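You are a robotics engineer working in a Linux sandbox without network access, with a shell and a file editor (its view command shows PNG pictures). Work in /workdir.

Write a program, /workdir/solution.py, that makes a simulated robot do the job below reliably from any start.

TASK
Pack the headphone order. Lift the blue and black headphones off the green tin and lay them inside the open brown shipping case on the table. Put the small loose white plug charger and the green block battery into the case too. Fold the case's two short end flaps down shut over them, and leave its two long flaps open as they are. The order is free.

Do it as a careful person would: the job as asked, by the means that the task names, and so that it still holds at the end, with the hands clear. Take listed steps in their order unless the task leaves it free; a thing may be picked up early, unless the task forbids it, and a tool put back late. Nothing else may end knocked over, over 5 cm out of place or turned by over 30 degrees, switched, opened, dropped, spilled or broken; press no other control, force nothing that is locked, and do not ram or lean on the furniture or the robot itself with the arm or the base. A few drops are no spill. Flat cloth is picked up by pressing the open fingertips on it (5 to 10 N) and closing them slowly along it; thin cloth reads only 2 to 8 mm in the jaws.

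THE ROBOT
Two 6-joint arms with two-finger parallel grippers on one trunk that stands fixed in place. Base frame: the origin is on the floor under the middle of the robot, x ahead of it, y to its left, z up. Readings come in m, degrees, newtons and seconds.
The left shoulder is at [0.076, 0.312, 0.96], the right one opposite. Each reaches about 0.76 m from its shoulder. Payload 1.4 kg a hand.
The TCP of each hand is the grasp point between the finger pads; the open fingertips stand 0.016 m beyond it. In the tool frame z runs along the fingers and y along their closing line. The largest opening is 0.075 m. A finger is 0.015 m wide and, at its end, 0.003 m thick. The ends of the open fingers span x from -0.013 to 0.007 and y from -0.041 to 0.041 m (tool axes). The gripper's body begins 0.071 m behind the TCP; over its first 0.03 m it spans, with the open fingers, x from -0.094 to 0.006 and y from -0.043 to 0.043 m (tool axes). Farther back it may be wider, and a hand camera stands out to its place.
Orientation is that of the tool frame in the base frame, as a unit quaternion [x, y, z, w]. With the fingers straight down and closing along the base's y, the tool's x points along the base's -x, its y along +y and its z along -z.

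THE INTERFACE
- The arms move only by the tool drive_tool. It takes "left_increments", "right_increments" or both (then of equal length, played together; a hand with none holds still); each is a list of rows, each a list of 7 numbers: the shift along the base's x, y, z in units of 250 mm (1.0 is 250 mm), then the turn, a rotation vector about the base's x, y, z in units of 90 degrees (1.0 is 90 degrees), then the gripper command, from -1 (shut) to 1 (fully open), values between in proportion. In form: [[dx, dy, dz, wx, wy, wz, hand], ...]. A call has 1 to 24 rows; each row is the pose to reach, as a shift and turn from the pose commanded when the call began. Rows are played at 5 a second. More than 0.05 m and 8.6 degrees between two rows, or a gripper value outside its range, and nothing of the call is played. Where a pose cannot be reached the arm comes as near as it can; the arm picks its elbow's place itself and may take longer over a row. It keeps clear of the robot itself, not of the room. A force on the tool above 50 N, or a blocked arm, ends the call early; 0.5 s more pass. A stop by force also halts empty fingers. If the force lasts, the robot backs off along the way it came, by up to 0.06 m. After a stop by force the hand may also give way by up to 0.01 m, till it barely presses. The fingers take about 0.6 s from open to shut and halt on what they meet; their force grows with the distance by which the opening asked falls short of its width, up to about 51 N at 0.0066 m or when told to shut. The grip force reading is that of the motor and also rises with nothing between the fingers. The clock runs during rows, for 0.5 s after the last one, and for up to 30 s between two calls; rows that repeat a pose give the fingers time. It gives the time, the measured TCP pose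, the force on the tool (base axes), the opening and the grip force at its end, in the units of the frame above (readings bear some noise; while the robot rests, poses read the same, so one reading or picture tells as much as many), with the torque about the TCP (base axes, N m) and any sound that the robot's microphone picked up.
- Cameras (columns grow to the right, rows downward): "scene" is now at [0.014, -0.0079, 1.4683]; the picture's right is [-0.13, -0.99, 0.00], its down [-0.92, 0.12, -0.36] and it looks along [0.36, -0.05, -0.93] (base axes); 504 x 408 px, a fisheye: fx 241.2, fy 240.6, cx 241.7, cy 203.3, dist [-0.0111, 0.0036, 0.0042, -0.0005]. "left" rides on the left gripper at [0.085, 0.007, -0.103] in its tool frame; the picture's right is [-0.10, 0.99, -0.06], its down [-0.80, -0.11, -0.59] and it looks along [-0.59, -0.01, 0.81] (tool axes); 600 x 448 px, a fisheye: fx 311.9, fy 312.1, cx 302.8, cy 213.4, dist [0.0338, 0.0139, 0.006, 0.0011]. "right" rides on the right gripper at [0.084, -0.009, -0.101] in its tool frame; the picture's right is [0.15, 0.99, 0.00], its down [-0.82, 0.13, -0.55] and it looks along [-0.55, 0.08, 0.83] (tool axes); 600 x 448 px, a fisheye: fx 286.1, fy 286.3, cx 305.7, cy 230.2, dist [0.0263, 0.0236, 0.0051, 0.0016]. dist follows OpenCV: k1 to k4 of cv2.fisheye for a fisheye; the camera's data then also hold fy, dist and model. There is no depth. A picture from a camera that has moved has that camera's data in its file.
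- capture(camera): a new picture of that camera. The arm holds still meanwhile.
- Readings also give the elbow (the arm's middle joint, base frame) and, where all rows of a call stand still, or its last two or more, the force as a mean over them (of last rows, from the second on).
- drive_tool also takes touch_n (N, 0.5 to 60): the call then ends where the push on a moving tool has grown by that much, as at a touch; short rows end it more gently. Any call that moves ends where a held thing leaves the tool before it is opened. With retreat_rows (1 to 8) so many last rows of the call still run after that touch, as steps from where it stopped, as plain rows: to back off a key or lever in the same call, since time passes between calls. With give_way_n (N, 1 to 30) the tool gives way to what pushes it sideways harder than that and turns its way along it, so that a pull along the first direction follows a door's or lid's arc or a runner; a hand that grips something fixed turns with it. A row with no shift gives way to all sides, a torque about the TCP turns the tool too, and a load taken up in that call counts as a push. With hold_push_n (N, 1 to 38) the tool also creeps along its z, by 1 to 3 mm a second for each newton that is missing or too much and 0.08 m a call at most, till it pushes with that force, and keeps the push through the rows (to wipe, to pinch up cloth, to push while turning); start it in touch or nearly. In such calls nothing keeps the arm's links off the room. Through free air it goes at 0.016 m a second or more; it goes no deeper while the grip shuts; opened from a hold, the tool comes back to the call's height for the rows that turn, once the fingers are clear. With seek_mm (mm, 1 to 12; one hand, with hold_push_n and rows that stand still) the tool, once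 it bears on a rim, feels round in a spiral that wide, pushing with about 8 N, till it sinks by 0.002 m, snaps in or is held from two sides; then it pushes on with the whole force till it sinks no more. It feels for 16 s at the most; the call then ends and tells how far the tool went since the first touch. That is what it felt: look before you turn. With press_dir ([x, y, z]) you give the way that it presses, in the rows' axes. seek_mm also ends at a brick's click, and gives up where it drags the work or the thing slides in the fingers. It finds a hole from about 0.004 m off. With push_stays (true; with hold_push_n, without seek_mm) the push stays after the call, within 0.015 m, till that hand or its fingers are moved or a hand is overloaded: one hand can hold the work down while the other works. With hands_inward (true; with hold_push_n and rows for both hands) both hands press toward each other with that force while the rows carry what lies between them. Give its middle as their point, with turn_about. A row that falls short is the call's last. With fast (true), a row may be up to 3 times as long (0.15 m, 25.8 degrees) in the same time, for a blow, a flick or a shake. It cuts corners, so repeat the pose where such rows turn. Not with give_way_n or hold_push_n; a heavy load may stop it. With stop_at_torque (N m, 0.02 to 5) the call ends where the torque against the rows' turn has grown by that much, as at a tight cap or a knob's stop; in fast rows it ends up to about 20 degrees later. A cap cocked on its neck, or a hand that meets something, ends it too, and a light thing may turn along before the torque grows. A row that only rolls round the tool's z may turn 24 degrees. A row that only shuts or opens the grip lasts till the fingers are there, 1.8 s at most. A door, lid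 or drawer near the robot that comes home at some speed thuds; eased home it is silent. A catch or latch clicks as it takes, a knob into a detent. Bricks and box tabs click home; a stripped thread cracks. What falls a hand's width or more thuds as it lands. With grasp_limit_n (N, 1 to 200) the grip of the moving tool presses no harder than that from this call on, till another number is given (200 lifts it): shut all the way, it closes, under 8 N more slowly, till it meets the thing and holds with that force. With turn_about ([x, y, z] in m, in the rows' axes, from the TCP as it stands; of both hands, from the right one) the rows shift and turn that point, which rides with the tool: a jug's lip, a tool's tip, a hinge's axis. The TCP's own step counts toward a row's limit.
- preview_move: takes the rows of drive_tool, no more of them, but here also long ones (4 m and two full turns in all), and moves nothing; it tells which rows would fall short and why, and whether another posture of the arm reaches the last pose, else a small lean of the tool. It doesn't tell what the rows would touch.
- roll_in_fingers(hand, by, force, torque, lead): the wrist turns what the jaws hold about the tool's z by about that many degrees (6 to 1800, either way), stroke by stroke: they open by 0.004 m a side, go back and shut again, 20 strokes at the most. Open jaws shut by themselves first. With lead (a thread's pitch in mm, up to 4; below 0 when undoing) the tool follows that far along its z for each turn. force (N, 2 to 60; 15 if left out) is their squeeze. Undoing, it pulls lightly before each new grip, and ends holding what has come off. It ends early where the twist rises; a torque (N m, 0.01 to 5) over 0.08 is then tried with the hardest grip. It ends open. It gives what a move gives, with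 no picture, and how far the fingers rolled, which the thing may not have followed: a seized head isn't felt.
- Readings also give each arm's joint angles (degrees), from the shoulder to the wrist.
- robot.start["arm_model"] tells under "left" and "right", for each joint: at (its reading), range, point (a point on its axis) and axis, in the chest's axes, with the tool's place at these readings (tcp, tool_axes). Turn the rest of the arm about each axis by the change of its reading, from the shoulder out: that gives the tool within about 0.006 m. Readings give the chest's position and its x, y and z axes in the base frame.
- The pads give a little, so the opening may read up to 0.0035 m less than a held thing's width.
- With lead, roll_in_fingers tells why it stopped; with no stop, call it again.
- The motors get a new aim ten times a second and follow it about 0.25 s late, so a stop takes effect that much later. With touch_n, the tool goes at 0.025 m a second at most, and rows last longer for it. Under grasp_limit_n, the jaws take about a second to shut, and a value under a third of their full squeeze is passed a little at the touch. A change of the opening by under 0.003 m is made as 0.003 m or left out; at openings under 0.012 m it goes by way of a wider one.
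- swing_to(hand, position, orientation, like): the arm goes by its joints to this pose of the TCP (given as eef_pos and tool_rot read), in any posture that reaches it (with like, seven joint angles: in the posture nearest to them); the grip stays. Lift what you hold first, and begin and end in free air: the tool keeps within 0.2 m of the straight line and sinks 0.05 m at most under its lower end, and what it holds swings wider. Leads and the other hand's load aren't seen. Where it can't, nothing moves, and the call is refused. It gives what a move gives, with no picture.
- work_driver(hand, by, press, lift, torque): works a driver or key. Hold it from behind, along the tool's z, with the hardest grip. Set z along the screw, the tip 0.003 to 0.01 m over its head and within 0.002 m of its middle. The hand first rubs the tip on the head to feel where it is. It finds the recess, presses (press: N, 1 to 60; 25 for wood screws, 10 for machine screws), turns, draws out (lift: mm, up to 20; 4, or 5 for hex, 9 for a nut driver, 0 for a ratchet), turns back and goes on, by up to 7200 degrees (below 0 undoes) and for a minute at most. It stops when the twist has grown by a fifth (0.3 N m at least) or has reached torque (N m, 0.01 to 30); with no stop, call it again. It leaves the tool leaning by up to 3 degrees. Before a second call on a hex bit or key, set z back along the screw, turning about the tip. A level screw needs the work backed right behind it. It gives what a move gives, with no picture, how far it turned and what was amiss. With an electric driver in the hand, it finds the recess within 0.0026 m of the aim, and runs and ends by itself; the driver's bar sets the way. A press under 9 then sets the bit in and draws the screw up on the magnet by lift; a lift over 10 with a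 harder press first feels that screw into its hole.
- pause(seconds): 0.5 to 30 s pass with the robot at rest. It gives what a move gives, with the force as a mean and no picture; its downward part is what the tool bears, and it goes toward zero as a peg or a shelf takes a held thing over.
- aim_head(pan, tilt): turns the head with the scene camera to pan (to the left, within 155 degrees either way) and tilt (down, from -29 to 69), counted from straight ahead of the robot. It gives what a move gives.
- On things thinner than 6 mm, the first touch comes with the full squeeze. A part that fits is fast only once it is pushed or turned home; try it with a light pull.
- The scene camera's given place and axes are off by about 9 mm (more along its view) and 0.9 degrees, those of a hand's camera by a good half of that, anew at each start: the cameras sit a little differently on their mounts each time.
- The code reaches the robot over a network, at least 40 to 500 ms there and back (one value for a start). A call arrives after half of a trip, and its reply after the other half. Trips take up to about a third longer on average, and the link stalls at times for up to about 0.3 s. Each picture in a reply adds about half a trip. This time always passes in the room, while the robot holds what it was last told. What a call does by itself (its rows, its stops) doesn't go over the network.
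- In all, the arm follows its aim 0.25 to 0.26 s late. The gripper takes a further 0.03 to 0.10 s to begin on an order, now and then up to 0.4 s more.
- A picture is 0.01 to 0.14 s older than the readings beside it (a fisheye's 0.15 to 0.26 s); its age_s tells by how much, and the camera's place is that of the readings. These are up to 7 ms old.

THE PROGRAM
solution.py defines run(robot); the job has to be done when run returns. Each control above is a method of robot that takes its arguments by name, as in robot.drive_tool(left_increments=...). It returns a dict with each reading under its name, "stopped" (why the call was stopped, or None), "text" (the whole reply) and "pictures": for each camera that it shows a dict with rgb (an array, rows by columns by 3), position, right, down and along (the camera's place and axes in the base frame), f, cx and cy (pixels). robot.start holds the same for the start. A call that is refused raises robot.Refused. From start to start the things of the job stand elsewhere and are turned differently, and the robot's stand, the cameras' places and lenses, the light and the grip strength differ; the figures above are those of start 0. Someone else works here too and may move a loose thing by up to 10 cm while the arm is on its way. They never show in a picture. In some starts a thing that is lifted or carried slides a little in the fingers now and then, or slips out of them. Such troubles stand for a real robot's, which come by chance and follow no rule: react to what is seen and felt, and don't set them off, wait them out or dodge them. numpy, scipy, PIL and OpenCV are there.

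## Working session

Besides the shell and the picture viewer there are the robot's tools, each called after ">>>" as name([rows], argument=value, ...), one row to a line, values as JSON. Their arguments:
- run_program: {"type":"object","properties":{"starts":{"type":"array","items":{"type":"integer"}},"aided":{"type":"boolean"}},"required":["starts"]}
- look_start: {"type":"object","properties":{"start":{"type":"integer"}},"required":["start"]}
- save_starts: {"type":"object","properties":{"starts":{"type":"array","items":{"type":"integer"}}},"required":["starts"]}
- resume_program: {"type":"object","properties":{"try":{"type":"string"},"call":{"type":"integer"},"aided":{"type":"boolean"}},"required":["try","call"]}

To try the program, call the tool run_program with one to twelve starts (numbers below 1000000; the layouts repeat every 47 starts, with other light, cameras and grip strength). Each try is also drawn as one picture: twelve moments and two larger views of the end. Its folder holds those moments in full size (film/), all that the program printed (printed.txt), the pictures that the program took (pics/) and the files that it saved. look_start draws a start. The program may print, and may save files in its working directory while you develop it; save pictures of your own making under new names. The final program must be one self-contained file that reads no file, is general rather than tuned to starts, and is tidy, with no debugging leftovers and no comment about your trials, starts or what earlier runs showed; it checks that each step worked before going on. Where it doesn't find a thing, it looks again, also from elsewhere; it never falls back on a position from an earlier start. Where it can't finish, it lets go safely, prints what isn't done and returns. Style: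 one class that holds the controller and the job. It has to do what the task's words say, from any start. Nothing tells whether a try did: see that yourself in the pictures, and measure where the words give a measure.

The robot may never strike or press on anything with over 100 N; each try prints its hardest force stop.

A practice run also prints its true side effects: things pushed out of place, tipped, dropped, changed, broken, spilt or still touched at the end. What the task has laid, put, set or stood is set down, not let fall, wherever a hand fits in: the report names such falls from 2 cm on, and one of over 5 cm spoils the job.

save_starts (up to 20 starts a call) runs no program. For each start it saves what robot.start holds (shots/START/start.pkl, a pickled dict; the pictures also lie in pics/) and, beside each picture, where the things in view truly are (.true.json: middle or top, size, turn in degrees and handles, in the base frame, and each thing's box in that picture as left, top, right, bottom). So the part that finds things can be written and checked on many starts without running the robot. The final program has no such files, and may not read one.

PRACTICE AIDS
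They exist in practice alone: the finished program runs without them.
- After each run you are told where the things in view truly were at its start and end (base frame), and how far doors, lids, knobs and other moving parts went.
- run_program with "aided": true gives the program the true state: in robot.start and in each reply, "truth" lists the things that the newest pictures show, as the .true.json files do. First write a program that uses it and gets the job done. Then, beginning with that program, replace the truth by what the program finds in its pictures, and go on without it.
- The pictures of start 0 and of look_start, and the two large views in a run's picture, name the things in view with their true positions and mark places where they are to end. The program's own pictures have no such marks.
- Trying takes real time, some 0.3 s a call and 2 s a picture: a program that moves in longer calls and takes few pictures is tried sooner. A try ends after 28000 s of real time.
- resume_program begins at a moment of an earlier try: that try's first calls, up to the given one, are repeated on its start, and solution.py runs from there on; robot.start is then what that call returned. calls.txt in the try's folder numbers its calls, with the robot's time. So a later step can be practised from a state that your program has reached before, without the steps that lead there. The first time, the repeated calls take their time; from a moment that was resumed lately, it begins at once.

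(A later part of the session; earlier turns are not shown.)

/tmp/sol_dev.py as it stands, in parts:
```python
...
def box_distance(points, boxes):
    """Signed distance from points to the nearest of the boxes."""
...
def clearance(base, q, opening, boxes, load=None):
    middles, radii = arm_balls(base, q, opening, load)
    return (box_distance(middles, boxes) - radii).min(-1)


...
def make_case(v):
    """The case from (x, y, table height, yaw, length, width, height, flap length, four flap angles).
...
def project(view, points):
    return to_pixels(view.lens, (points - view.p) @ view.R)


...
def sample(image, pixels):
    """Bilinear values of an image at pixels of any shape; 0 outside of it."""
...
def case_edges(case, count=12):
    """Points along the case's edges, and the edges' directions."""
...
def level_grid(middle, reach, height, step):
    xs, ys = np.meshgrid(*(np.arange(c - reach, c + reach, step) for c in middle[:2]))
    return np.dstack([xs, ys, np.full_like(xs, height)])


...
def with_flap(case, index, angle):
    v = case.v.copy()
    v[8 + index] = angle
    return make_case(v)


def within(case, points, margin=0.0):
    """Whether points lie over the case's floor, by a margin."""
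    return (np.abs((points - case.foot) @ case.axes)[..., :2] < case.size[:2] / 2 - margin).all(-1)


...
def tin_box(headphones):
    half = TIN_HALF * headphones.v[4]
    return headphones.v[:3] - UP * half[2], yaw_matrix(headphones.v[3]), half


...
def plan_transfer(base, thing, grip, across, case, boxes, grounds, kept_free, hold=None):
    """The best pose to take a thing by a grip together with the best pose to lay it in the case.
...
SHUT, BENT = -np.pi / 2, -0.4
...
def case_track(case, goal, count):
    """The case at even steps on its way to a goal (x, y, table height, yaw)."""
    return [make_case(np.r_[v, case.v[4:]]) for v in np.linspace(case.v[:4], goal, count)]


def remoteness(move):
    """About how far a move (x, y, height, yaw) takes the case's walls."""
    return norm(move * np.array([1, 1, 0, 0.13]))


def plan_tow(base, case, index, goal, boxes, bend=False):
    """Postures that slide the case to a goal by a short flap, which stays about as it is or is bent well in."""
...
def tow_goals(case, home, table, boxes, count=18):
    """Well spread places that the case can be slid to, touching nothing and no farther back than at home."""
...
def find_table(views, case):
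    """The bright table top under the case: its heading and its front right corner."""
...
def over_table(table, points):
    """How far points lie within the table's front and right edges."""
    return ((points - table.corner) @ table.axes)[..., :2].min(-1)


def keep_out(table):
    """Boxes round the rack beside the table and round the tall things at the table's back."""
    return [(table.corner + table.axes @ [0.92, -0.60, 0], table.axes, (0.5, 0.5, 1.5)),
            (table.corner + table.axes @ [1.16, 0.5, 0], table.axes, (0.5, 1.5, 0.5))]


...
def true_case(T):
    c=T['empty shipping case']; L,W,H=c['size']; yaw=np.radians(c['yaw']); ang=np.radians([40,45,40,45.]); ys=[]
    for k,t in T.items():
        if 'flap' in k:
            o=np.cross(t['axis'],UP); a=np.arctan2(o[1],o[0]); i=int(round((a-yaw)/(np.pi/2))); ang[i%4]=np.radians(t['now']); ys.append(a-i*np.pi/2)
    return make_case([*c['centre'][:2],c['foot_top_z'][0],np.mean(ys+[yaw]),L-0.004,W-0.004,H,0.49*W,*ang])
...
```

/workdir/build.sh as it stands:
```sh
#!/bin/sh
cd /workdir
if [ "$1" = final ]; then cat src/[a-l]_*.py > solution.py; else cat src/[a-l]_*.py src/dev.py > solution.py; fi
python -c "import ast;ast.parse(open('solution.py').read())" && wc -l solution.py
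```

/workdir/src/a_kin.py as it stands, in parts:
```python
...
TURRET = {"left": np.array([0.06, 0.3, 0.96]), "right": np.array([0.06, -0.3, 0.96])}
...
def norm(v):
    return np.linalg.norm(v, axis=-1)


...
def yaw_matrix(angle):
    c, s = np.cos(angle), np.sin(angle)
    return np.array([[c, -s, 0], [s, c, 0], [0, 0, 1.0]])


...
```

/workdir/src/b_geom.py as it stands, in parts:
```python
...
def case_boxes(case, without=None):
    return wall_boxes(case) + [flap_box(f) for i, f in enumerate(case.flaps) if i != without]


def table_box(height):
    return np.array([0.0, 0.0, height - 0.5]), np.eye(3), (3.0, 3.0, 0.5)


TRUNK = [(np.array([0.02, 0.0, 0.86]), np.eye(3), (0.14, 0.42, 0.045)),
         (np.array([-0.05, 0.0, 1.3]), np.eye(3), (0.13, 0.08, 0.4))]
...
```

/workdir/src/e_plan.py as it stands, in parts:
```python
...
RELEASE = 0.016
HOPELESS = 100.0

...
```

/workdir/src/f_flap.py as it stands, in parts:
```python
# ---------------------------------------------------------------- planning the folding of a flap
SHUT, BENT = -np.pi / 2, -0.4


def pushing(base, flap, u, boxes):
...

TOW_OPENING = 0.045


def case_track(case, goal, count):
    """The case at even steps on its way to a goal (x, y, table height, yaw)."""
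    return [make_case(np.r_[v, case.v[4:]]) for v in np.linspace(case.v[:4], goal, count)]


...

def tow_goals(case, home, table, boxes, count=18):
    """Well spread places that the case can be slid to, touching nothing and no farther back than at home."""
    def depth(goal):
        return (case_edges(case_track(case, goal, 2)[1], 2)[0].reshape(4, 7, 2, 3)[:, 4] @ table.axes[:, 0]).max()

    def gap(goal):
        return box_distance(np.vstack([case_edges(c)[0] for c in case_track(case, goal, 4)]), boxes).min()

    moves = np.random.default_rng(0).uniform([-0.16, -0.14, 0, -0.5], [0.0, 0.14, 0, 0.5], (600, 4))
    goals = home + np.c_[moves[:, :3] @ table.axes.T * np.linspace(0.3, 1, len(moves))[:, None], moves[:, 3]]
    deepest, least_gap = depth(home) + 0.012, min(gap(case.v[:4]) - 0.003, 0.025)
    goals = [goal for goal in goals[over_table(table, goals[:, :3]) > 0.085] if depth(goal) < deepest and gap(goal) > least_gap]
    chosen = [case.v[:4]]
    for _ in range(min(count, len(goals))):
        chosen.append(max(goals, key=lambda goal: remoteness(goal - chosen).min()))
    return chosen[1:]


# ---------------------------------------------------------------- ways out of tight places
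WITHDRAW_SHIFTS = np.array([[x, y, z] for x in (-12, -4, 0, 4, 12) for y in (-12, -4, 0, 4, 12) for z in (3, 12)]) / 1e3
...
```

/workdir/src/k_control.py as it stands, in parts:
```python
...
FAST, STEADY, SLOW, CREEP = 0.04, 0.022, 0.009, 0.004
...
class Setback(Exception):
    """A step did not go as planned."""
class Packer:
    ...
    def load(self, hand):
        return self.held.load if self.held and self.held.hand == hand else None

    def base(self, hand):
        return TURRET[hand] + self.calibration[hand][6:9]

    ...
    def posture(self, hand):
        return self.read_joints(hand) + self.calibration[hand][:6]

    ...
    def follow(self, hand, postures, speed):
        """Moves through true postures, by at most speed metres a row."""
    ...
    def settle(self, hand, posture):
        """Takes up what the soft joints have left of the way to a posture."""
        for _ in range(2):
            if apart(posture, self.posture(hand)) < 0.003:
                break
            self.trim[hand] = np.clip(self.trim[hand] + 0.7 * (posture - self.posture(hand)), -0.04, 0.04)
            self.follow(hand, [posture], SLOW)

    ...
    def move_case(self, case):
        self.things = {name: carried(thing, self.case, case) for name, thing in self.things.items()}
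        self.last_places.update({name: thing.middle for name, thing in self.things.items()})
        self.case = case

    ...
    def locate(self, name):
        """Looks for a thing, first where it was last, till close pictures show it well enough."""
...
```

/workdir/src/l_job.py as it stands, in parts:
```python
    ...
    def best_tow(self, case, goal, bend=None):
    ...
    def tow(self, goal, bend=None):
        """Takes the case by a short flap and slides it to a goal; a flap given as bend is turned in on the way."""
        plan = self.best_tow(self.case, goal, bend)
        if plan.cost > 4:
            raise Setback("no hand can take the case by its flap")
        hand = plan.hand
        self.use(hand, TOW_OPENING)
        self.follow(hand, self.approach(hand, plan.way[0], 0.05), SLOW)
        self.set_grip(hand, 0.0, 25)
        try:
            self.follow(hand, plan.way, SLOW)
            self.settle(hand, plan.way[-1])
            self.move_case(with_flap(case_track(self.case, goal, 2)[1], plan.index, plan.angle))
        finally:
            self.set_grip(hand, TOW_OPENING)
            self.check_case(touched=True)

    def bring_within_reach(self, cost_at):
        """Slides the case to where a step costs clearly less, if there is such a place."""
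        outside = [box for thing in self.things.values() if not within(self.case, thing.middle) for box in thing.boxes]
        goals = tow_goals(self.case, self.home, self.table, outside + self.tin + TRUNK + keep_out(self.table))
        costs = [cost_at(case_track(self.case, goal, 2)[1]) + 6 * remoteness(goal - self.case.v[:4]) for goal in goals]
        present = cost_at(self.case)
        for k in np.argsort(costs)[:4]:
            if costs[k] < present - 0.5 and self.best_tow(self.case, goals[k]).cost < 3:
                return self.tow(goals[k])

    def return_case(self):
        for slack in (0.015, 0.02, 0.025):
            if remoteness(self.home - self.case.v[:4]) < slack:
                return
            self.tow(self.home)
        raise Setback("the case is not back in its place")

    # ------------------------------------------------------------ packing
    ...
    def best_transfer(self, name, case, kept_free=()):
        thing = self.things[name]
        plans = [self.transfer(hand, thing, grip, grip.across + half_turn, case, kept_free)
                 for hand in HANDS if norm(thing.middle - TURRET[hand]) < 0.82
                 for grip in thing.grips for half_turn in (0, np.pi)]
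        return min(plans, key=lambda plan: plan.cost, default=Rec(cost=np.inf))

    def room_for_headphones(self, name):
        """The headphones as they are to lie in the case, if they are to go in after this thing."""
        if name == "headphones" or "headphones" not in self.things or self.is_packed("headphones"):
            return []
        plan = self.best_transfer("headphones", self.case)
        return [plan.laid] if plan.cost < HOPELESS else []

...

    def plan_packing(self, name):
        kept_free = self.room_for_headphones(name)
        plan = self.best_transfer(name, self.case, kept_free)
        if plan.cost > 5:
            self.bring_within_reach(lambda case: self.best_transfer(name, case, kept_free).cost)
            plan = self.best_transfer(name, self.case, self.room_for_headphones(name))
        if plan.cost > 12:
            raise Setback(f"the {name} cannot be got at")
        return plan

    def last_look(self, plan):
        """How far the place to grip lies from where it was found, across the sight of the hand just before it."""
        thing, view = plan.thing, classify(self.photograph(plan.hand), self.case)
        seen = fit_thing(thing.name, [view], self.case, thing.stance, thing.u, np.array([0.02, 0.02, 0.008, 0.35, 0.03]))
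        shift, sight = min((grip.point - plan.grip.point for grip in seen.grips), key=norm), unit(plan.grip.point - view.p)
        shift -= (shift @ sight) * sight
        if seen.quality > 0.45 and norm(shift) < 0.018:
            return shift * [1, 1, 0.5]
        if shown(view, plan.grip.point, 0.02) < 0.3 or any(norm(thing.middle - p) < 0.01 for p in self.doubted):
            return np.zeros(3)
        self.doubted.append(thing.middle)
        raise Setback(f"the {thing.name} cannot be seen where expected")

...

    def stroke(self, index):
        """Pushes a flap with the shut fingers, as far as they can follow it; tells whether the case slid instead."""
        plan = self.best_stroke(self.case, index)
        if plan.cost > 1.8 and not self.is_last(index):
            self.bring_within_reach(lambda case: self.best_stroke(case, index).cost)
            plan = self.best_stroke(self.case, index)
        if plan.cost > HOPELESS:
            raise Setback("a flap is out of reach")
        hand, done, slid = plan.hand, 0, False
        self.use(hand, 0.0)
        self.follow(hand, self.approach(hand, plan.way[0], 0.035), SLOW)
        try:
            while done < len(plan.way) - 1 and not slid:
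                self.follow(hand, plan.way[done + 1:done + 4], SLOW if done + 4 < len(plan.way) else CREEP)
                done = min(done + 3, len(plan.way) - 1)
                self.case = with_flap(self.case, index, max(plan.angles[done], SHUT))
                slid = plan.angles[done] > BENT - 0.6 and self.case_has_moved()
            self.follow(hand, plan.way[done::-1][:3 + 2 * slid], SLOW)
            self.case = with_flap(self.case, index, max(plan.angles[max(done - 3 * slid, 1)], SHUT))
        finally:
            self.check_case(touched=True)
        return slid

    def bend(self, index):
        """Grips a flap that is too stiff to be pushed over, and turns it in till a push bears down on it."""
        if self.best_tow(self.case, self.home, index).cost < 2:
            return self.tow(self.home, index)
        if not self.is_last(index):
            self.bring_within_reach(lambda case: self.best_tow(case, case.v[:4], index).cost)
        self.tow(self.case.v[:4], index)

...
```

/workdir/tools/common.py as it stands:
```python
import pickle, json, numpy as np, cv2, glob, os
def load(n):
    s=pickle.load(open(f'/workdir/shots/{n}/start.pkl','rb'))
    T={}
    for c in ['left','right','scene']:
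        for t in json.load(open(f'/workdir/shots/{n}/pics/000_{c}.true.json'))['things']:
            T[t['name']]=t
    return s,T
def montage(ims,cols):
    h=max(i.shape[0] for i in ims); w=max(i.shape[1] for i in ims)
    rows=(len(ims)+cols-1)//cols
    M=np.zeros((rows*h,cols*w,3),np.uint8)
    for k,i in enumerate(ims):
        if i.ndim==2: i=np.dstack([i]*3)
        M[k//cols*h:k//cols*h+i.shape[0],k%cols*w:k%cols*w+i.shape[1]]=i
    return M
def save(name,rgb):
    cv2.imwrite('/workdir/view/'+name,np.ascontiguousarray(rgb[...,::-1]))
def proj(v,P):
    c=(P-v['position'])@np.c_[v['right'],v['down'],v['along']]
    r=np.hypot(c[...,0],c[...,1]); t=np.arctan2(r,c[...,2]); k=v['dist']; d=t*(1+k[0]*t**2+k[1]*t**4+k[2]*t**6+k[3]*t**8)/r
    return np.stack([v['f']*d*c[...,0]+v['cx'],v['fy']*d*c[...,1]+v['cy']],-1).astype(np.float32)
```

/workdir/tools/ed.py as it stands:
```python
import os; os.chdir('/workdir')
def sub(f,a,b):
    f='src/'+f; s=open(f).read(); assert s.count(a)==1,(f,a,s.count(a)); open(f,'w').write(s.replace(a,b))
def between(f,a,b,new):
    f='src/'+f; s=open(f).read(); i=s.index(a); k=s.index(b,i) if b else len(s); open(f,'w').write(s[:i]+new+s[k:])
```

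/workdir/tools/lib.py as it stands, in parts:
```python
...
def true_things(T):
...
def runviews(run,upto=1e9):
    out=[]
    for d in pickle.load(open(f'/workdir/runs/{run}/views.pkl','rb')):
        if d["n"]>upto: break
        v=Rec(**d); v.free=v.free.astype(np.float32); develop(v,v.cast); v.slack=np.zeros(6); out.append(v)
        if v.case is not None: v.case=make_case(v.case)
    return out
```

```bash
cd /workdir && cat > tools/t_tows.py <<'E'
from lib import *
import re
for run in sys.argv[1:]:
    try: L=open(f'/workdir/runs/{run}/log.txt').read().split('\n'); D=pickle.load(open(f'/workdir/runs/{run}/views.pkl','rb'))
    except Exception: continue
    for i,l in enumerate(L):
        if l.startswith('> tow'):
            goal=np.array(re.search(r'\[(.*?)\]',l)[1].split(),float); k=i; offs=[]; on=False; n0=None
            while not L[k].startswith(('> check_case','!')):
                if L[k].startswith('> set_grip'): on=' 25' in L[k]
                m=re.match(r'   #(\d+)',L[k])
                if m and on: n0=n0 or int(m[1])
                if on and 'off [' in L[k]: offs.append(round(norm(np.array(re.search(r'\[(.*?)\]',L[k])[1].split(),float))))
                k+=1
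            if not n0: continue
            a=true_case([d for d in D if d['n']<n0][-1]['T']); b=true_case([d for d in D if d['n']>n0][0]['T'])
            w=lambda d: np.r_[d[:2]*1000,np.degrees((d[3]+np.pi/2)%np.pi-np.pi/2)].round().astype(int)
            print(run,'move',w(goal-a.v[:4]),'miss',w(goal-b.v[:4]),'off',offs,'flaps',np.degrees(b.v[8:]-a.v[8:]).round().astype(int),l.split(']')[1])
E
python tools/t_tows.py $(cd runs; ls -d 01[2-9]* 02*) | cut -c5-
```

```text
start13 move [-14  49 -22] miss [-4  4  0] off [7, 4, 3] flaps [0 0 1 0] 
start13 move [ 38 -82  26] miss [-2 -7 -1] off [7, 6, 6] flaps [0 0 1 0] 
start44 move [ -9  90 -22] miss [-1  4  0] off [3, 1] flaps [3 1 0 0] 
start44 move [  4 -90  22] miss [-1 -2 -1] off [1] flaps [-1  0  0  0] 
start9 move [ -97 -111   -2] miss [ -2 -11  -2] off [3, 2] flaps [1 0 0 0] 
start9 move [ 41  15 -28] miss [-1 -8 -2] off [3, 2] flaps [3 0 0 0] 
start9 move [55 73 25] miss [ 3 12  3] off [10, 7, 4] flaps [0 0 0 0] 
start18 move [-122  -18   -2] miss [-5 -1  0] off [6, 2] flaps [2 0 0 0] 
start18 move [118  15   1] miss [2 4 0] off [4, 2] flaps [0 0 0 0] 
start20 move [-26  37 -29] miss [-3 -1 -2] off [3, 1] flaps [-4  0  0  0] 
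start20 move [ 22 -36  28] miss [-1  6  2] off [2] flaps [-1  0  0  0] 
start21 move [-144  107  -11] miss [3 1 1] off [7, 3, 3] flaps [-18   0   0   0] 
start21 move [ 145 -106   11] miss [ 15 -29  -5] off [26, 16, 14] flaps [-2  0  0  0] 
start21 move [ 15 -29  -5] miss [  0 -19  -4] off [17, 15, 7] flaps [0 0 0 0] 
start23 move [-20  40 -29] miss [-3 -6 -2] off [4, 5, 4] flaps [0 0 0 0] 
start23 move [ 16 -45  27] miss [-6 12  1] off [4, 4, 4] flaps [0 0 0 0] 
start26 move [ 221 -191   22] miss [3 6 1] off [5, 4, 3] flaps [8 0 0 0] 
start26 move [-50  13 -28] miss [-7  2 -1] off [5, 3] flaps [0 0 0 0] 
start26 move [ 65 -14  32] miss [-8  5  1] off [7, 5, 5] flaps [  0   0 -43   0]  2
start31 move [-53 113 -15] miss [-6 12  1] off [2] flaps [0 0 0 0] 
start31 move [26 -8 36] miss [-4  5  0] off [3] flaps [0 0 0 0] 
start31 move [ 22 -83 -20] miss [-5 -5 -2] off [2] flaps [ 0  0 -2  0] 
start33 move [-22  39 -28] miss [-8 -6 -2] off [4, 2] flaps [0 0 1 1] 
start33 move [ 11 -46  26] miss [-5  8  2] off [3, 1] flaps [0 0 0 0] 
start34 move [-20 -28 -28] miss [-15 -17  -3] off [10, 7, 7] flaps [0 0 0 0] 
start34 move [ 7  9 26] miss [ 9 15  3] off [8, 7, 6] flaps [0 0 1 0] 
start34 move [ 9 15  3] miss [5 5 2] off [10, 9, 3] flaps [0 0 1 0] 
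start37 move [-7  5 29] miss [-1 10  1] off [12, 12, 11] flaps [3 0 0 0] 
start37 move [  1  14 -27] miss [1 5 0] off [12, 10, 9] flaps [4 0 0 0] 
start42 move [-58 -28  28] miss [-3 12  2] off [5, 5, 5] flaps [0 0 0 0] 
start42 move [ 59  39 -26] miss [  5 -15  -2] off [4, 3, 3] flaps [0 0 0 0] 
start46 move [-62  72 -25] miss [0 0 0] off [2] flaps [1 0 0 0] 
start46 move [-61 -78  51] miss [-4 -2  1] off [1] flaps [-1  0  1  0] 
start46 move [ 115 -116  -30] miss [-1 -4 -1] off [4, 2] flaps [1 0 1 1] 
start46 move [ -9 127  16] miss [-2  3  1] off [3, 2] flaps [1 0 0 0] 
start46 move [-123   17   17] miss [-7 -1  1] off [4, 1] flaps [1 0 1 1] 
start46 move [124 -24 -27] miss [ 2 -2 -1] off [2] flaps [1 0 0 0] 
start73 move [-49  11 -28] miss [-11  -8  -3] off [10, 5, 3] flaps [3 2 0 0] 
start73 move [ 37 -19  25] miss [ 9 14  3] off [10, 6, 5] flaps [-1  1  0  0] 
start84 move [-51  -4  10] miss [-12   7   2] off [8, 2] flaps [1 0 0 0] 
start84 move [35 12 -8] miss [  3 -10  -2] off [5, 5, 2] flaps [-1  0  0  0] 
start86 move [-69 130   8] miss [-3  8  2] off [5, 3] flaps [0 1 2 0] 
start86 move [-66 -25 -27] miss [ 1 -2  0] off [8, 4, 4] flaps [0 0 1 0] 
start86 move [ 133 -100   21] miss [ 14 -19  -4] off [15, 8, 7] flaps [10  1  0  0] 
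start86 move [ 14 -19  -4] miss [  6 -16  -2] off [12, 7, 5] flaps [4 0 0 0] 
start93 move [-59  70 -25] miss [ 3 14  1] off [8, 9, 8] flaps [-2  1  1  0] 
start93 move [  71 -143   24] miss [ 25 -32  -5] off [18, 12, 12] flaps [6 0 1 2] 
start93 move [-125   78   19] miss [-45  18   3] off [23, 19, 18] flaps [-4 10  2  0] 
start93 move [105 -92 -21] miss [ 22 -35  -7] off [21, 15, 11] flaps [8 2 2 2] 
start93 move [-116   75   23] miss [-14   6   3] off [22, 7, 3] flaps [-3  0  1  0] 
start93 move [117 -20 -25] miss [ 36 -42  -8] off [20, 18, 18] flaps [8 0 0 3] 
start93 move [ 36 -42  -8] miss [ 16 -27  -5] off [21, 8, 7] flaps [2 0 0 0] 
start93 move [ 16 -27  -5] miss [ 16 -27  -5] off [11, 9, 9] flaps [1 0 0 0] 
start93 move [ 16 -27  -5] miss [ 16 -26  -5] off [9, 8, 8] flaps [0 0 0 0] 
start93 move [ 16 -26  -5] miss [ 16 -26  -5] off [9, 8, 7] flaps [4 0 0 0] 
start93 move [ 16 -26  -5] miss [ 15 -24  -5] off [8, 8, 7] flaps [0 0 0 0] 
```

```bash
cd /workdir && python - <<'E'
exec(open('/workdir/tools/ed.py').read())
import subprocess
subprocess.run("sed -i 's/come_down/arrive/' src/k_control.py src/l_job.py",shell=True)
sub('k_control.py','def arrive(self, hand, way, to_rest):','def arrive(self, hand, way, to_rest=False):')
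sub('l_job.py','''            self.follow(hand, plan.way, SLOW)
            self.settle(hand, plan.way[-1])
            self.move_case(with_flap(case_track(self.case, goal, 2)[1], plan.index, plan.angle))
''','''            self.arrive(hand, plan.way)
            self.move_case(with_flap(case_track(self.case, goal, 2)[1], plan.index, plan.angle))
            self.follow(hand, [self.posture(hand)], CREEP)
''')
sub('l_job.py','''        for slack in (0.015, 0.02, 0.025):
            if remoteness(self.home - self.case.v[:4]) < slack:
                return
            self.tow(self.home)
        raise Setback("the case is not back in its place")
''','''        """Slides the case back to its place; a case that lags behind the hand is aimed beyond it."""
        for slack, beyond in ((0.015, 0), (0.02, 0.6), (0.025, 0.9)):
            miss = self.home - self.case.v[:4]
            if remoteness(miss) > slack:
                self.tow(self.home + miss * min(beyond, 0.03 / remoteness(miss)))
        if remoteness(self.home - self.case.v[:4]) > 0.035:
            raise Setback("the case is not back in its place")
''')
E
grep -A1 "^> best_transfer charger" runs/022_start46/log.txt | grep -v "^--" | paste - - | sed -E 's/.*v=\[([^]]{0,27}).*(cost=[^ ]*) ?(taken=[^ ]*)?.*/\1 \2 \3/' | head -42; grep "^< locate {name=charger" runs/022_start46/log.txt | head -1
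```

```text
0.512 0.475 0.821 1.664 1.1 cost=23.680 taken=23.207
0.512 0.475 0.821 1.664 1.1 cost=21.092 taken=20.989
0.512 0.475 0.821 1.664 1.1 cost=18.944 taken=18.269
0.512 0.475 0.821 1.664 1.1 cost=24.742 taken=23.855
0.512 0.475 0.821 1.664 1.1 cost=22.893 taken=22.372
0.512 0.475 0.821 1.664 1.1 cost=23.746 taken=22.952
0.512 0.475 0.821 1.664 1.1 cost=22.435 taken=21.749
0.512 0.475 0.821 1.664 1.1 cost=23.921 taken=23.377
0.512 0.475 0.821 1.664 1.1 cost=26.370 taken=26.334
0.512 0.475 0.821 1.664 1.1 cost=24.535 taken=24.149
0.512 0.475 0.821 1.664 1.1 cost=19.538 taken=19.014
0.512 0.475 0.821 1.664 1.1 cost=25.450 taken=24.766
0.512 0.475 0.821 1.664 1.1 cost=21.431 taken=20.760
0.512 0.475 0.821 1.664 1.1 cost=22.144 taken=21.807
0.512 0.475 0.821 1.664 1.1 cost=21.803 taken=21.619
0.512 0.475 0.821 1.664 1.1 cost=21.127 taken=21.008
0.512 0.475 0.821 1.664 1.1 cost=23.573 taken=23.394
0.512 0.475 0.821 1.664 1.1 cost=23.159 taken=23.033
0.512 0.475 0.821 1.664 1.1 cost=21.429 taken=21.174
0.512 0.475 0.821 1.664 1.1 cost=23.680 taken=23.207
 0.418  0.342  0.821 -1.464 cost=18.985 taken=18.756
 0.417  0.326  0.821 -1.469 cost=21.191 taken=20.732
 0.417  0.326  0.821 -1.469 cost=25.032 taken=24.529
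 0.417  0.326  0.821 -1.469 cost=22.885 taken=22.701
 0.417  0.326  0.821 -1.469 cost=27.509 taken=26.507
 0.417  0.326  0.821 -1.469 cost=26.525 taken=25.754
 0.417  0.326  0.821 -1.469 cost=23.492 taken=23.381
 0.417  0.326  0.821 -1.469 cost=24.194 taken=23.711
 0.417  0.326  0.821 -1.469 cost=27.003 taken=26.826
 0.417  0.326  0.821 -1.469 cost=27.115 taken=26.843
 0.417  0.326  0.821 -1.469 cost=25.599 taken=25.050
 0.417  0.326  0.821 -1.469 cost=24.098 taken=22.935
 0.417  0.326  0.821 -1.469 cost=24.118 taken=23.374
 0.417  0.326  0.821 -1.469 cost=27.353 taken=26.572
 0.417  0.326  0.821 -1.469 cost=24.002 taken=23.789
 0.417  0.326  0.821 -1.469 cost=21.575 taken=21.505
 0.417  0.326  0.821 -1.469 cost=28.266 taken=27.271
 0.417  0.326  0.821 -1.469 cost=28.967 taken=28.498
 0.417  0.326  0.821 -1.469 cost=21.847 taken=21.237
 0.417  0.326  0.821 -1.469 cost=21.591 taken=21.194
 0.417  0.326  0.821 -1.469 cost=21.191 taken=20.732
 0.417  0.326  0.821 -1.469 cost=21.191 taken=20.732
< locate {name=charger u=[0.738 0.175 0.816 2.054 0.992] v=[0.738 0.175 0.816 2.054 0.043 0.035 0.024] quality=0.820 stance=0 close=2} 5.9s
```

```bash
cd /workdir && sed -n '/^def hand_balls/,/^def plan_path/p' src/b_geom.py; grep -n "FINGER\|^TRUNK\|^CORNERS" src/b_geom.py | head; cat > tools/t_46.py <<'E'
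from lib import *
s,T=load(46); case=true_case(T); th=true_things(T); t=th['charger']; print(t.v,case.v)
for label,boxes in (('free',[]),('case',case_boxes(case))):
  for k,g in enumerate(t.grips):
    for f in (0,np.pi):
        p=plan_transfer(TURRET['left'],t,g,g.across+f,case,boxes+TRUNK[:1],[table_box(case.table-0.005)],[])
        if p.cost<1e4: print(label,k,round(np.degrees(g.across+f)),'%.1f %.1f'%(p.cost,p.taken),p.u[:5],np.degrees(p.take).round())
E
python tools/t_46.py
```

```text
def hand_balls(opening):
    finger = FINGER_BALLS + [0, opening / 2, 0, 0]
    return np.vstack([finger, finger * [1, -1, 1, 1], BODY_BALLS])


def arm_balls(base, q, opening, load=None):
    """Middles and radii of the balls of the fingers, hand, arm and load, in this order."""
    p, R, (shoulder, elbow, wrist, centre, axis) = forward(base, q)
    links = [(centre - 0.068 * axis, 0.040), ((centre + wrist) / 2, 0.036), (wrist, 0.042)]
    links += [(wrist + t * (elbow - wrist), 0.042) for t in (0.2, 0.4, 0.6, 0.8, 1.0)]
    links.append((elbow + 0.25 * (shoulder - elbow), 0.040))
    balls = hand_balls(opening)
    middles = [p[..., None, :] + balls[:, :3] @ np.swapaxes(R, -1, -2), np.stack([c for c, _ in links], -2)]
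    radii = [balls[:, 3], [r for _, r in links]]
    if load is not None:
        middles.append(p[..., None, :] + load[:, :3] @ np.swapaxes(R, -1, -2))
        radii.append(load[:, 3])
    return np.concatenate(middles, -2), np.concatenate(radii)


def box_distance(points, boxes):
    """Signed distance from points to the nearest of the boxes."""
    flat = np.ascontiguousarray(points.reshape(-1, 3).T, np.float32)
    best = np.full(flat.shape[1], 9.0, np.float32)
    for middle, axes, half in boxes:
        d = np.abs(axes.T.astype(np.float32) @ flat - (middle @ axes).astype(np.float32)[:, None])
        d -= np.asarray(half, np.float32)[:, None]
        inside = np.minimum(d.max(0), 0)
        np.maximum(d, 0, out=d)
        np.minimum(best, np.sqrt(np.einsum("ij,ij->j", d, d)) + inside, out=best)
    return best.reshape(points.shape[:-1])


def clearance(base, q, opening, boxes, load=None):
    middles, radii = arm_balls(base, q, opening, load)
    return (box_distance(middles, boxes) - radii).min(-1)


def hidden(eye, points, boxes, slack=0.0):
    """Whether a box lies between the eye and each point, more than slack before the point."""
    ray = points - eye
    end = 1 - slack / norm(ray)
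    blocked = np.zeros(ray.shape[:-1], bool)
    for middle, axes, half in boxes:
        origin, direction = (eye - middle) @ axes, ray @ axes + 1e-12
        mid, span = -origin / direction, np.asarray(half) / np.abs(direction)
        near, far = (mid - span).max(-1), (mid + span).min(-1)
        blocked |= (near < far) & (far > 0) & (near < end)
    return blocked


def make_case(v):
    """The case from (x, y, table height, yaw, length, width, height, flap length, four flap angles).

    Flaps 0 and 2 are the short ones. A flap's angle is 0 upright and -90 degrees when shut.
    """
    v = np.array(v, float)
    case = Rec(v=v, foot=v[:3], table=v[2], yaw=v[3], size=v[4:7], rim=v[2] + v[6],
               axes=yaw_matrix(v[3]), flaps=[])
    for i in range(4):
        out, side = heading(v[3] + i * np.pi / 2), heading(v[3] + (i + 1) * np.pi / 2)
        wall, corner = v[:3] + out * v[4 + i % 2] / 2, v[5 - i % 2] / 2
        case.flaps.append(Rec(
            out=out, side=side, wall=wall, corner=corner, length=v[7], angle=v[8 + i],
            half=0.985 * corner - (0 if i % 2 else 2 * CARD),
            hinge=wall + UP * v[6] + CARD * (2 * UP if i % 2 else 0.3 * out),
            up=np.sin(v[8 + i]) * out + np.cos(v[8 + i]) * UP))
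    return case


def flap_box(flap):
    axes = np.column_stack([flap.side, flap.up, np.cross(flap.side, flap.up)])
    return flap.hinge + flap.up * flap.length / 2, axes, (flap.half, flap.length / 2, CARD)


def wall_boxes(case):
    height = case.size[2] / 2
    return [(f.wall + UP * height, np.column_stack([f.out, f.side, UP]), (CARD, f.corner, height))
            for f in case.flaps]


def case_boxes(case, without=None):
    return wall_boxes(case) + [flap_box(f) for i, f in enumerate(case.flaps) if i != without]


def table_box(height):
    return np.array([0.0, 0.0, height - 0.5]), np.eye(3), (3.0, 3.0, 0.5)


TRUNK = [(np.array([0.02, 0.0, 0.86]), np.eye(3), (0.14, 0.42, 0.045)),
         (np.array([-0.05, 0.0, 1.3]), np.eye(3), (0.13, 0.08, 0.4))]
TRUNK += [(TURRET[hand] - 0.02 * UP, np.eye(3), (0.06, 0.05, 0.06)) for hand in HANDS]


# ---------------------------------------------------------------- paths in joint space
JOINT_LEVER = np.array([0.5, 0.5, 0.4, 0.25, 0.2, 0.13])


def joint_steps(a, b, step):
    count = int(norm((b - a) * JOINT_LEVER) / step) + 2
    return a + np.linspace(0, 1, count)[:, None] * (b - a)


def plan_path(base, start, goal, opening, boxes, load=None, margin=0.035):
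5:FINGER_BALLS = np.array([
14:FINGERS = 2 * len(FINGER_BALLS)
15:FINGERTIP = np.array([-0.002, 0.0, 0.016])
20:    finger = FINGER_BALLS + [0, opening / 2, 0, 0]
108:TRUNK = [(np.array([0.02, 0.0, 0.86]), np.eye(3), (0.14, 0.42, 0.045)),
110:TRUNK += [(TURRET[hand] - 0.02 * UP, np.eye(3), (0.06, 0.05, 0.06)) for hand in HANDS]
[0.745 0.184 0.81  2.007 0.048 0.039 0.024] [ 0.553  0.367  0.81  -1.983  0.33   0.265  0.121  0.132  0.291  0.787  0.555  0.789]
free 1 76 14.1 13.8 [-0.899 -0.16  -0.141  0.003  0.005] [-9. 76. 29. 23. -5. 15.]
free 2 205 23.2 23.1 [0.645 0.315 0.191 0.001 0.004] [  -3.   86.   14.   43.  -18. -129.]
free 2 385 3.3 3.3 [-0.835 -0.392  0.372  0.001  0.005] [ -9.  76.  29.  24. -12.  39.]
case 1 76 33.1 33.1 [-0.907  0.228  0.144  0.002  0.005] [ -7.  77.  29.  21.  -7. -11.]
case 2 385 21.3 21.0 [-0.86  -0.396  0.245  0.001  0.005] [ -7.  77.  29.  24. -20.  45.]
```

```bash
cd /workdir && cat > tools/t_46.py <<'E'
from lib import *
V=runviews('022_start46',60); c0=V[-1].case; table=find_table(V[:7],V[8].case); print(np.degrees(table.yaw),table.corner)
s,T=load(46); case=true_case(T); th=true_things(T); t=th['charger']; tin=[tin_box(th['headphones'])]
def best(case):
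    ps=[plan_transfer(TURRET['left'],t,g,g.across+f,case,case_boxes(case)+TRUNK+keep_out(table),[table_box(case.table-0.005)],[]) for g in t.grips[1:] for f in (0,np.pi)]
    return min(ps,key=lambda p:p.cost)
for i in (0,2):
    c=with_flap(case,i,SHUT); p=best(c); print(i,p.cost,p.taken)
c=with_flap(case,0,SHUT)
for g in tow_goals(c,case.v[:4],table,t.boxes+tin+TRUNK+keep_out(table)):
    cc=case_track(c,g,2)[1]; p=best(cc); pt=plan_tow(TURRET['left'],c,2,g,TRUNK+tin+[table_box(c.table+0.03)])
    print(g-case.v[:4],'%.1f %.1f tow %.1f'%(p.cost,p.taken,pt.cost),p.u[:3])
E
python tools/t_46.py
```

```text
38.7 [ 0.592 -0.004  0.816]
0 19.988845376094275 19.968564905562683
2 21.91756416124485 21.723852984473524
[-0.15   0.025  0.     0.28 ] 25.7 25.4 tow 0.3 [-0.986 -0.45   0.187]
[-0.009 -0.142  0.    -0.03 ] 23.0 22.9 tow 0.2 [-0.847 -0.433  0.407]
[-0.1  -0.06  0.   -0.43] 25.8 25.0 tow 3.9 [-0.848 -0.394  0.393]
[-0.075 -0.065  0.     0.426] 27.5 27.4 tow 0.2 [-0.839 -0.392  0.349]
[-0.062  0.074  0.    -0.422] 24.6 24.4 tow 31.9 [-0.845 -0.399  0.396]
[-0.06   0.05   0.     0.414] 23.4 23.3 tow 0.2 [-0.839 -0.388  0.371]
[-0.008 -0.078  0.    -0.458] 24.7 24.5 tow 0.4 [-0.845 -0.42   0.6  ]
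[ 0.007 -0.072  0.     0.359] 25.3 25.2 tow 0.2 [-0.861 -0.445  0.375]
[-0.121  0.019  0.    -0.358] 24.7 24.6 tow 12.8 [-0.842 -0.408  0.439]
[-0.038  0.003  0.    -0.448] 24.9 24.7 tow 15.0 [-0.853 -0.368  0.38 ]
[-0.032 -0.015  0.     0.472] 22.1 21.8 tow 0.2 [-0.82  -0.433  0.42 ]
[-0.039 -0.061  0.    -0.027] 27.0 26.9 tow 0.2 [-0.849 -0.435  0.39 ]
[ 0.033 -0.062  0.    -0.102] 22.4 22.4 tow 0.2 [-0.842 -0.384  0.454]
[-0.068  0.007  0.    -0.019] 24.9 24.9 tow 0.3 [-0.841 -0.405  0.272]
[-0.122 -0.028  0.    -0.046] 22.6 22.5 tow 0.4 [-0.841 -0.382  0.323]
[-0.048 -0.116  0.     0.281] 21.9 21.6 tow 0.2 [-0.841 -0.374  0.429]
[-0.116 -0.027  0.     0.492] 23.5 23.1 tow 0.2 [-0.867 -0.391  0.255]
[ 0.02  -0.03   0.    -0.441] 20.5 20.4 tow 12.8 [-0.832 -0.403  0.42 ]
```

```bash
cd /workdir && cat > tools/t_46.py <<'E'
from lib import *
V=runviews('022_start46',60); c0=V[-1].case; table=find_table(V[:7],V[8].case); print(np.degrees(table.yaw),table.corner)
s,T=load(46); case=true_case(T); th=true_things(T); t=th['charger']; tin=[tin_box(th['headphones'])]
def best(case,boxes):
    ps=[plan_transfer(TURRET['left'],t,g,g.across+f,case,boxes+TRUNK+keep_out(table),[table_box(case.table-0.005)],[]) for g in t.grips[1:] for f in (0,np.pi)]
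    return min(ps,key=lambda p:p.cost)
free=best(case,[]); print(free.cost,free.taken)
home=case.v[:4]
def depth(goal): return (case_edges(case_track(case, goal, 2)[1], 2)[0].reshape(4, 7, 2, 3)[:, 4] @ table.axes[:, 0]).max()
moves = np.random.default_rng(0).uniform([-0.16, -0.16, 0, -0.6], [0.1, 0.16, 0, 0.6], (3000, 4))
goals = home + np.c_[moves[:, :3] @ table.axes.T, moves[:, 3]]
for ang in (case.v[8],-0.2,SHUT):
    c=with_flap(case,0,ang); out=[]
    for g,m in zip(goals,moves):
        cc=case_track(c,g,2)[1]; cl=clearance(TURRET['left'],free.take,0.075,case_boxes(cc))
        if cl>0.012 and over_table(table,g[:3])>0.085:
            gap=box_distance(np.vstack([case_edges(x)[0] for x in case_track(c, g, 4)]), tin).min()
            if gap>0.015: out.append((depth(g)-depth(home),cl,gap,m,cc))
    out.sort(key=lambda o:o[0]); print('flap',ang,len(out))
    for o in out[:4]: print('  deeper %.3f clear %.3f gap %.3f'%o[:3],o[3],'%.1f'%best(o[4],case_boxes(o[4])).cost)
ims=[cv2.resize(sample(v.rgb.astype(np.float32),project(v,level_grid(case.foot,0.6,case.table,0.002))).astype(np.uint8),(600,600)) for v in (V[0],V[1])]
save('a.png',montage(ims,2))
E
python tools/t_46.py
```

```text
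38.7 [ 0.592 -0.004  0.816]
3.269173958404452 3.2593737582083975
flap 0.291469985083053 3
  deeper 0.086 clear 0.029 gap 0.015 [ 0.1    0.138  0.    -0.224] 3.9
  deeper 0.090 clear 0.014 gap 0.032 [ 0.094  0.105  0.    -0.083] 3.9
  deeper 0.095 clear 0.014 gap 0.026 [ 0.096  0.108  0.    -0.039] 4.2
flap -0.2 3
  deeper 0.086 clear 0.029 gap 0.015 [ 0.1    0.138  0.    -0.224] 12.3
  deeper 0.090 clear 0.014 gap 0.032 [ 0.094  0.105  0.    -0.083] 4.7
  deeper 0.095 clear 0.014 gap 0.026 [ 0.096  0.108  0.    -0.039] 4.8
flap -1.5707963267948966 4
  deeper -0.108 clear 0.017 gap 0.019 [-0.103  0.158  0.     0.477] 3.7
  deeper 0.086 clear 0.029 gap 0.015 [ 0.1    0.138  0.    -0.224] 3.9
  deeper 0.090 clear 0.014 gap 0.032 [ 0.094  0.105  0.    -0.083] 4.0
  deeper 0.095 clear 0.014 gap 0.026 [ 0.096  0.108  0.    -0.039] 4.3
```

View /workdir/view/a.png

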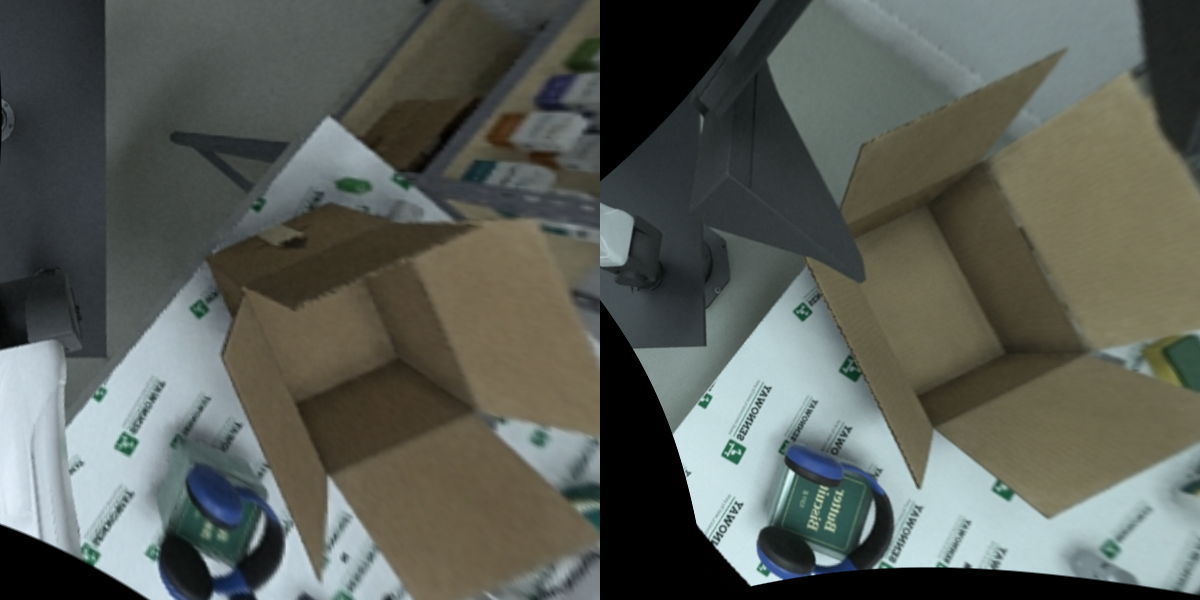

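```bash
cd /workdir && cat > tools/t_tmp.py <<'E'
from lib import *
rows=[]; tall=[]
for n in range(60):
    s,T=load(n)
    if 'empty shipping case' not in T: continue
    case=true_case(T); box=[(case.foot,case.axes,(case.size[0]/2,case.size[1]/2,1))]
    for k,t in T.items():
        if any(w in k for w in ('case','headphones','charger','block battery','biscuit')) or 'size' not in t or 'centre' not in t or 'foot_top_z' not in t: continue
        if abs(t['foot_top_z'][0]-case.table)>0.05 or max(t['size'])>0.5: continue
        g=np.stack(np.meshgrid(*[np.linspace(-.5,.5,9)]*2,[0]),-1).reshape(-1,3)
        P=np.array(t['centre'])+(g*t['size'])@yaw_matrix(np.radians(t.get('yaw') or 0)).T
        rows.append((box_distance(P,box).min(),n,k,t['foot_top_z'][1]-case.table))
rows.sort()
print([('%.3f'%r[0],r[1],r[2],'%.2f'%r[3]) for r in rows[:25]])
print([('%.3f'%r[0],r[1],r[2],'%.2f'%r[3]) for r in rows if r[3]>0.11][:12])
print([('%.3f'%r[0],r[1],r[2],'%.2f'%r[3]) for r in rows if r[1]==46][:12])
for run in ('022_start46','022_start93'):
    T=pickle.load(open(f'runs/{run}/views.pkl','rb'))[-1]['T']
    print([(k,t['centre'][:2]) for k,t in T.items() if 'centre' in t and 'case' not in k and norm(np.array(t['centre'][:2])-[0.65,0.6])<0.36])
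E
python tools/t_tmp.py
```

```text
[('0.077', 46, 'granite tile', '0.02'), ('0.113', 7, 'granite tile', '0.02'), ('0.230', 5, 'black speaker', '0.06'), ('0.230', 52, 'black speaker', '0.06'), ('0.249', 38, 'black speaker', '0.05'), ('0.258', 4, 'black speaker', '0.05'), ('0.258', 51, 'black speaker', '0.05'), ('0.260', 21, 'black speaker', '0.05'), ('0.265', 28, 'black speaker', '0.05'), ('0.267', 35, 'black speaker', '0.05'), ('0.274', 34, 'black speaker', '0.05'), ('0.278', 18, 'black speaker', '0.05'), ('0.285', 36, 'black speaker', '0.06'), ('0.289', 27, 'black speaker', '0.05'), ('0.291', 31, 'black speaker', '0.05'), ('0.298', 22, 'black speaker', '0.05'), ('0.298', 29, 'black speaker', '0.05'), ('0.315', 4, 'audio lead speaker plug', '0.04'), ('0.315', 51, 'audio lead speaker plug', '0.04'), ('0.316', 28, 'audio lead speaker plug', '0.04'), ('0.319', 8, 'black speaker', '0.05'), ('0.329', 26, 'black speaker', '0.05'), ('0.331', 34, 'audio lead speaker plug', '0.04'), ('0.334', 42, 'black speaker', '0.05'), ('0.342', 27, 'audio lead speaker plug', '0.04')]
[]
[('0.077', 46, 'granite tile', '0.02')]
[('headphones', [0.516, 0.343]), ('block battery', [0.552, 0.426]), ('biscuit tin lid', [0.357, 0.708]), ('granite tile', [0.869, 0.52]), ('biscuit tin', [0.357, 0.708])]
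[('headphones', [0.568, 0.42]), ('block battery', [0.583, 0.267]), ('biscuit tin lid', [0.357, 0.708]), ('granite tile', [0.869, 0.52]), ('biscuit tin', [0.357, 0.708])]
```

```bash
cd /workdir && python - <<'E'
exec(open('/workdir/tools/ed.py').read())
between('f_flap.py','def tow_goals','# ---------------------------------------------------------------- ways out','''def tow_goals(case, home, table, boxes, farther=0.0, suits=None):
    """Well spread, suitable places that the case can be slid to, touching nothing and hardly farther back than home."""
    def depth(goal):
        return (case_edges(slid(case, goal), 2)[0].reshape(4, 7, 2, 3)[:, 4] @ table.axes[:, 0]).max()

    def gap(goal):
        return box_distance(np.vstack([case_edges(c)[0] for c in case_track(case, goal, 4)]), boxes).min()

    samples, shortest = (3000, 1.0) if suits else (600, 0.3)
    moves = np.random.default_rng(0).uniform([-0.16, -0.14, 0, -0.5], [farther, 0.14, 0, 0.5], (samples, 4))
    goals = home + np.c_[moves[:, :3] @ table.axes.T * np.linspace(shortest, 1, samples)[:, None], moves[:, 3]]
    deepest, least_gap = depth(home) + farther + 0.012, min(gap(case.v[:4]) - 0.003, 0.025)
    goals = [goal for goal in goals[over_table(table, goals[:, :3]) > 0.085]
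             if (not suits or suits(slid(case, goal))) and depth(goal) < deepest and gap(goal) > least_gap]
    chosen = [case.v[:4]]
    for _ in goals[:18]:
        chosen.append(max(goals, key=lambda goal: remoteness(goal - chosen).min()))
    return chosen[1:]


''')
sub('f_flap.py','''def case_track(case, goal, count):
    """The case at even steps on its way to a goal (x, y, table height, yaw)."""
    return [make_case(np.r_[v, case.v[4:]]) for v in np.linspace(case.v[:4], goal, count)]
''','''def slid(case, goal):
    """The case at a goal (x, y, table height, yaw)."""
    return make_case(np.r_[goal, case.v[4:]])


def case_track(case, goal, count):
    return [slid(case, place) for place in np.linspace(case.v[:4], goal, count)]
''')
sub('f_flap.py','''TOW_OPENING = 0.045


''','')
sub('f_flap.py','''SHUT, BENT = -np.pi / 2, -0.4
''','''SHUT, BENT = -np.pi / 2, -0.4
TOW_OPENING = 0.045
''')
sub('l_job.py','with_flap(case_track(self.case, goal, 2)[1],','with_flap(slid(self.case, goal),')
between('l_job.py','    def bring_within_reach','    def return_case','''    def bring_within_reach(self, cost_at, **choice):
        """Slides the case to where a step costs clearly less; tells whether there is such a place."""
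        outside = [box for thing in self.things.values() if not within(self.case, thing.middle) for box in thing.boxes]
        boxes = outside + self.tin + TRUNK + keep_out(self.table)
        goals = tow_goals(self.case, self.home, self.table, boxes, **choice)
        costs = [cost_at(slid(self.case, goal)) + 6 * remoteness(goal - self.case.v[:4]) for goal in goals]
        wanted = min(cost_at(self.case) - 0.5, WORKABLE)
        for k in np.argsort(costs)[:4]:
            if costs[k] < wanted and self.best_tow(self.case, goals[k]).cost < 3:
                self.tow(goals[k])
                return True
        return False

''')
sub('e_plan.py','HOPELESS = 100.0','WORKABLE, HOPELESS = 12.0, 100.0')
between('l_job.py','    def plan_packing','    def last_look','''    def plan_packing(self, name):
        """A plan to pack a thing; the case is first slid into reach, or back out of the arm's way, if need be."""
        def cost_at(case):
            return self.best_transfer(name, case, kept_free).cost

        def out_of_the_way(case):
            return clearance(self.base(unhindered.hand), unhindered.take, unhindered.wide, case_boxes(case)) > 0.012

        kept_free = self.room_for_headphones(name)
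        plan = self.best_transfer(name, self.case, kept_free)
        if plan.cost > 5:
            if not self.bring_within_reach(cost_at) and plan.cost > WORKABLE:
                unhindered = self.best_transfer(name, make_case(np.r_[self.case.v[:6], np.zeros(6)]))
                if unhindered.cost < WORKABLE and self.bring_within_reach(cost_at, farther=0.12, suits=out_of_the_way):
                    self.locate(name)
            plan = self.best_transfer(name, self.case, self.room_for_headphones(name))
        if plan.cost > WORKABLE:
            raise Setback(f"the {name} cannot be got at")
        return plan

''')
s=open('src/l_job.py').read()
a=s.index('    def stroke'); b=s.index('    def bend')
import re
s=s[:a]+re.sub(r'\bslid\b(?! instead)','slides',s[a:b])+s[b:]
open('src/l_job.py','w').write(s)
E
./build.sh; sed -n '/def stroke/,/def bend/p' src/l_job.py | grep -n "slid"; sed -n '/^def within/,/^$/p' src/*.py
```

```text
2033 solution.py
2:        """Pushes a flap with the shut fingers, as far as they can follow it; tells whether the case slid instead."""
9:        hand, done, slides = plan.hand, 0, False
13:            while done < len(plan.way) - 1 and not slides:
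17:                slides = plan.angles[done] > BENT - 0.6 and self.case_has_moved()
18:            self.follow(hand, plan.way[done::-1][:3 + 2 * slides], SLOW)
19:            self.case = with_flap(self.case, index, max(plan.angles[max(done - 3 * slides, 1)], SHUT))
22:        return slides
def within(case, points, margin=0.0):
    """Whether points lie over the case's floor, by a margin."""
    return (np.abs((points - case.foot) @ case.axes)[..., :2] < case.size[:2] / 2 - margin).all(-1)
```

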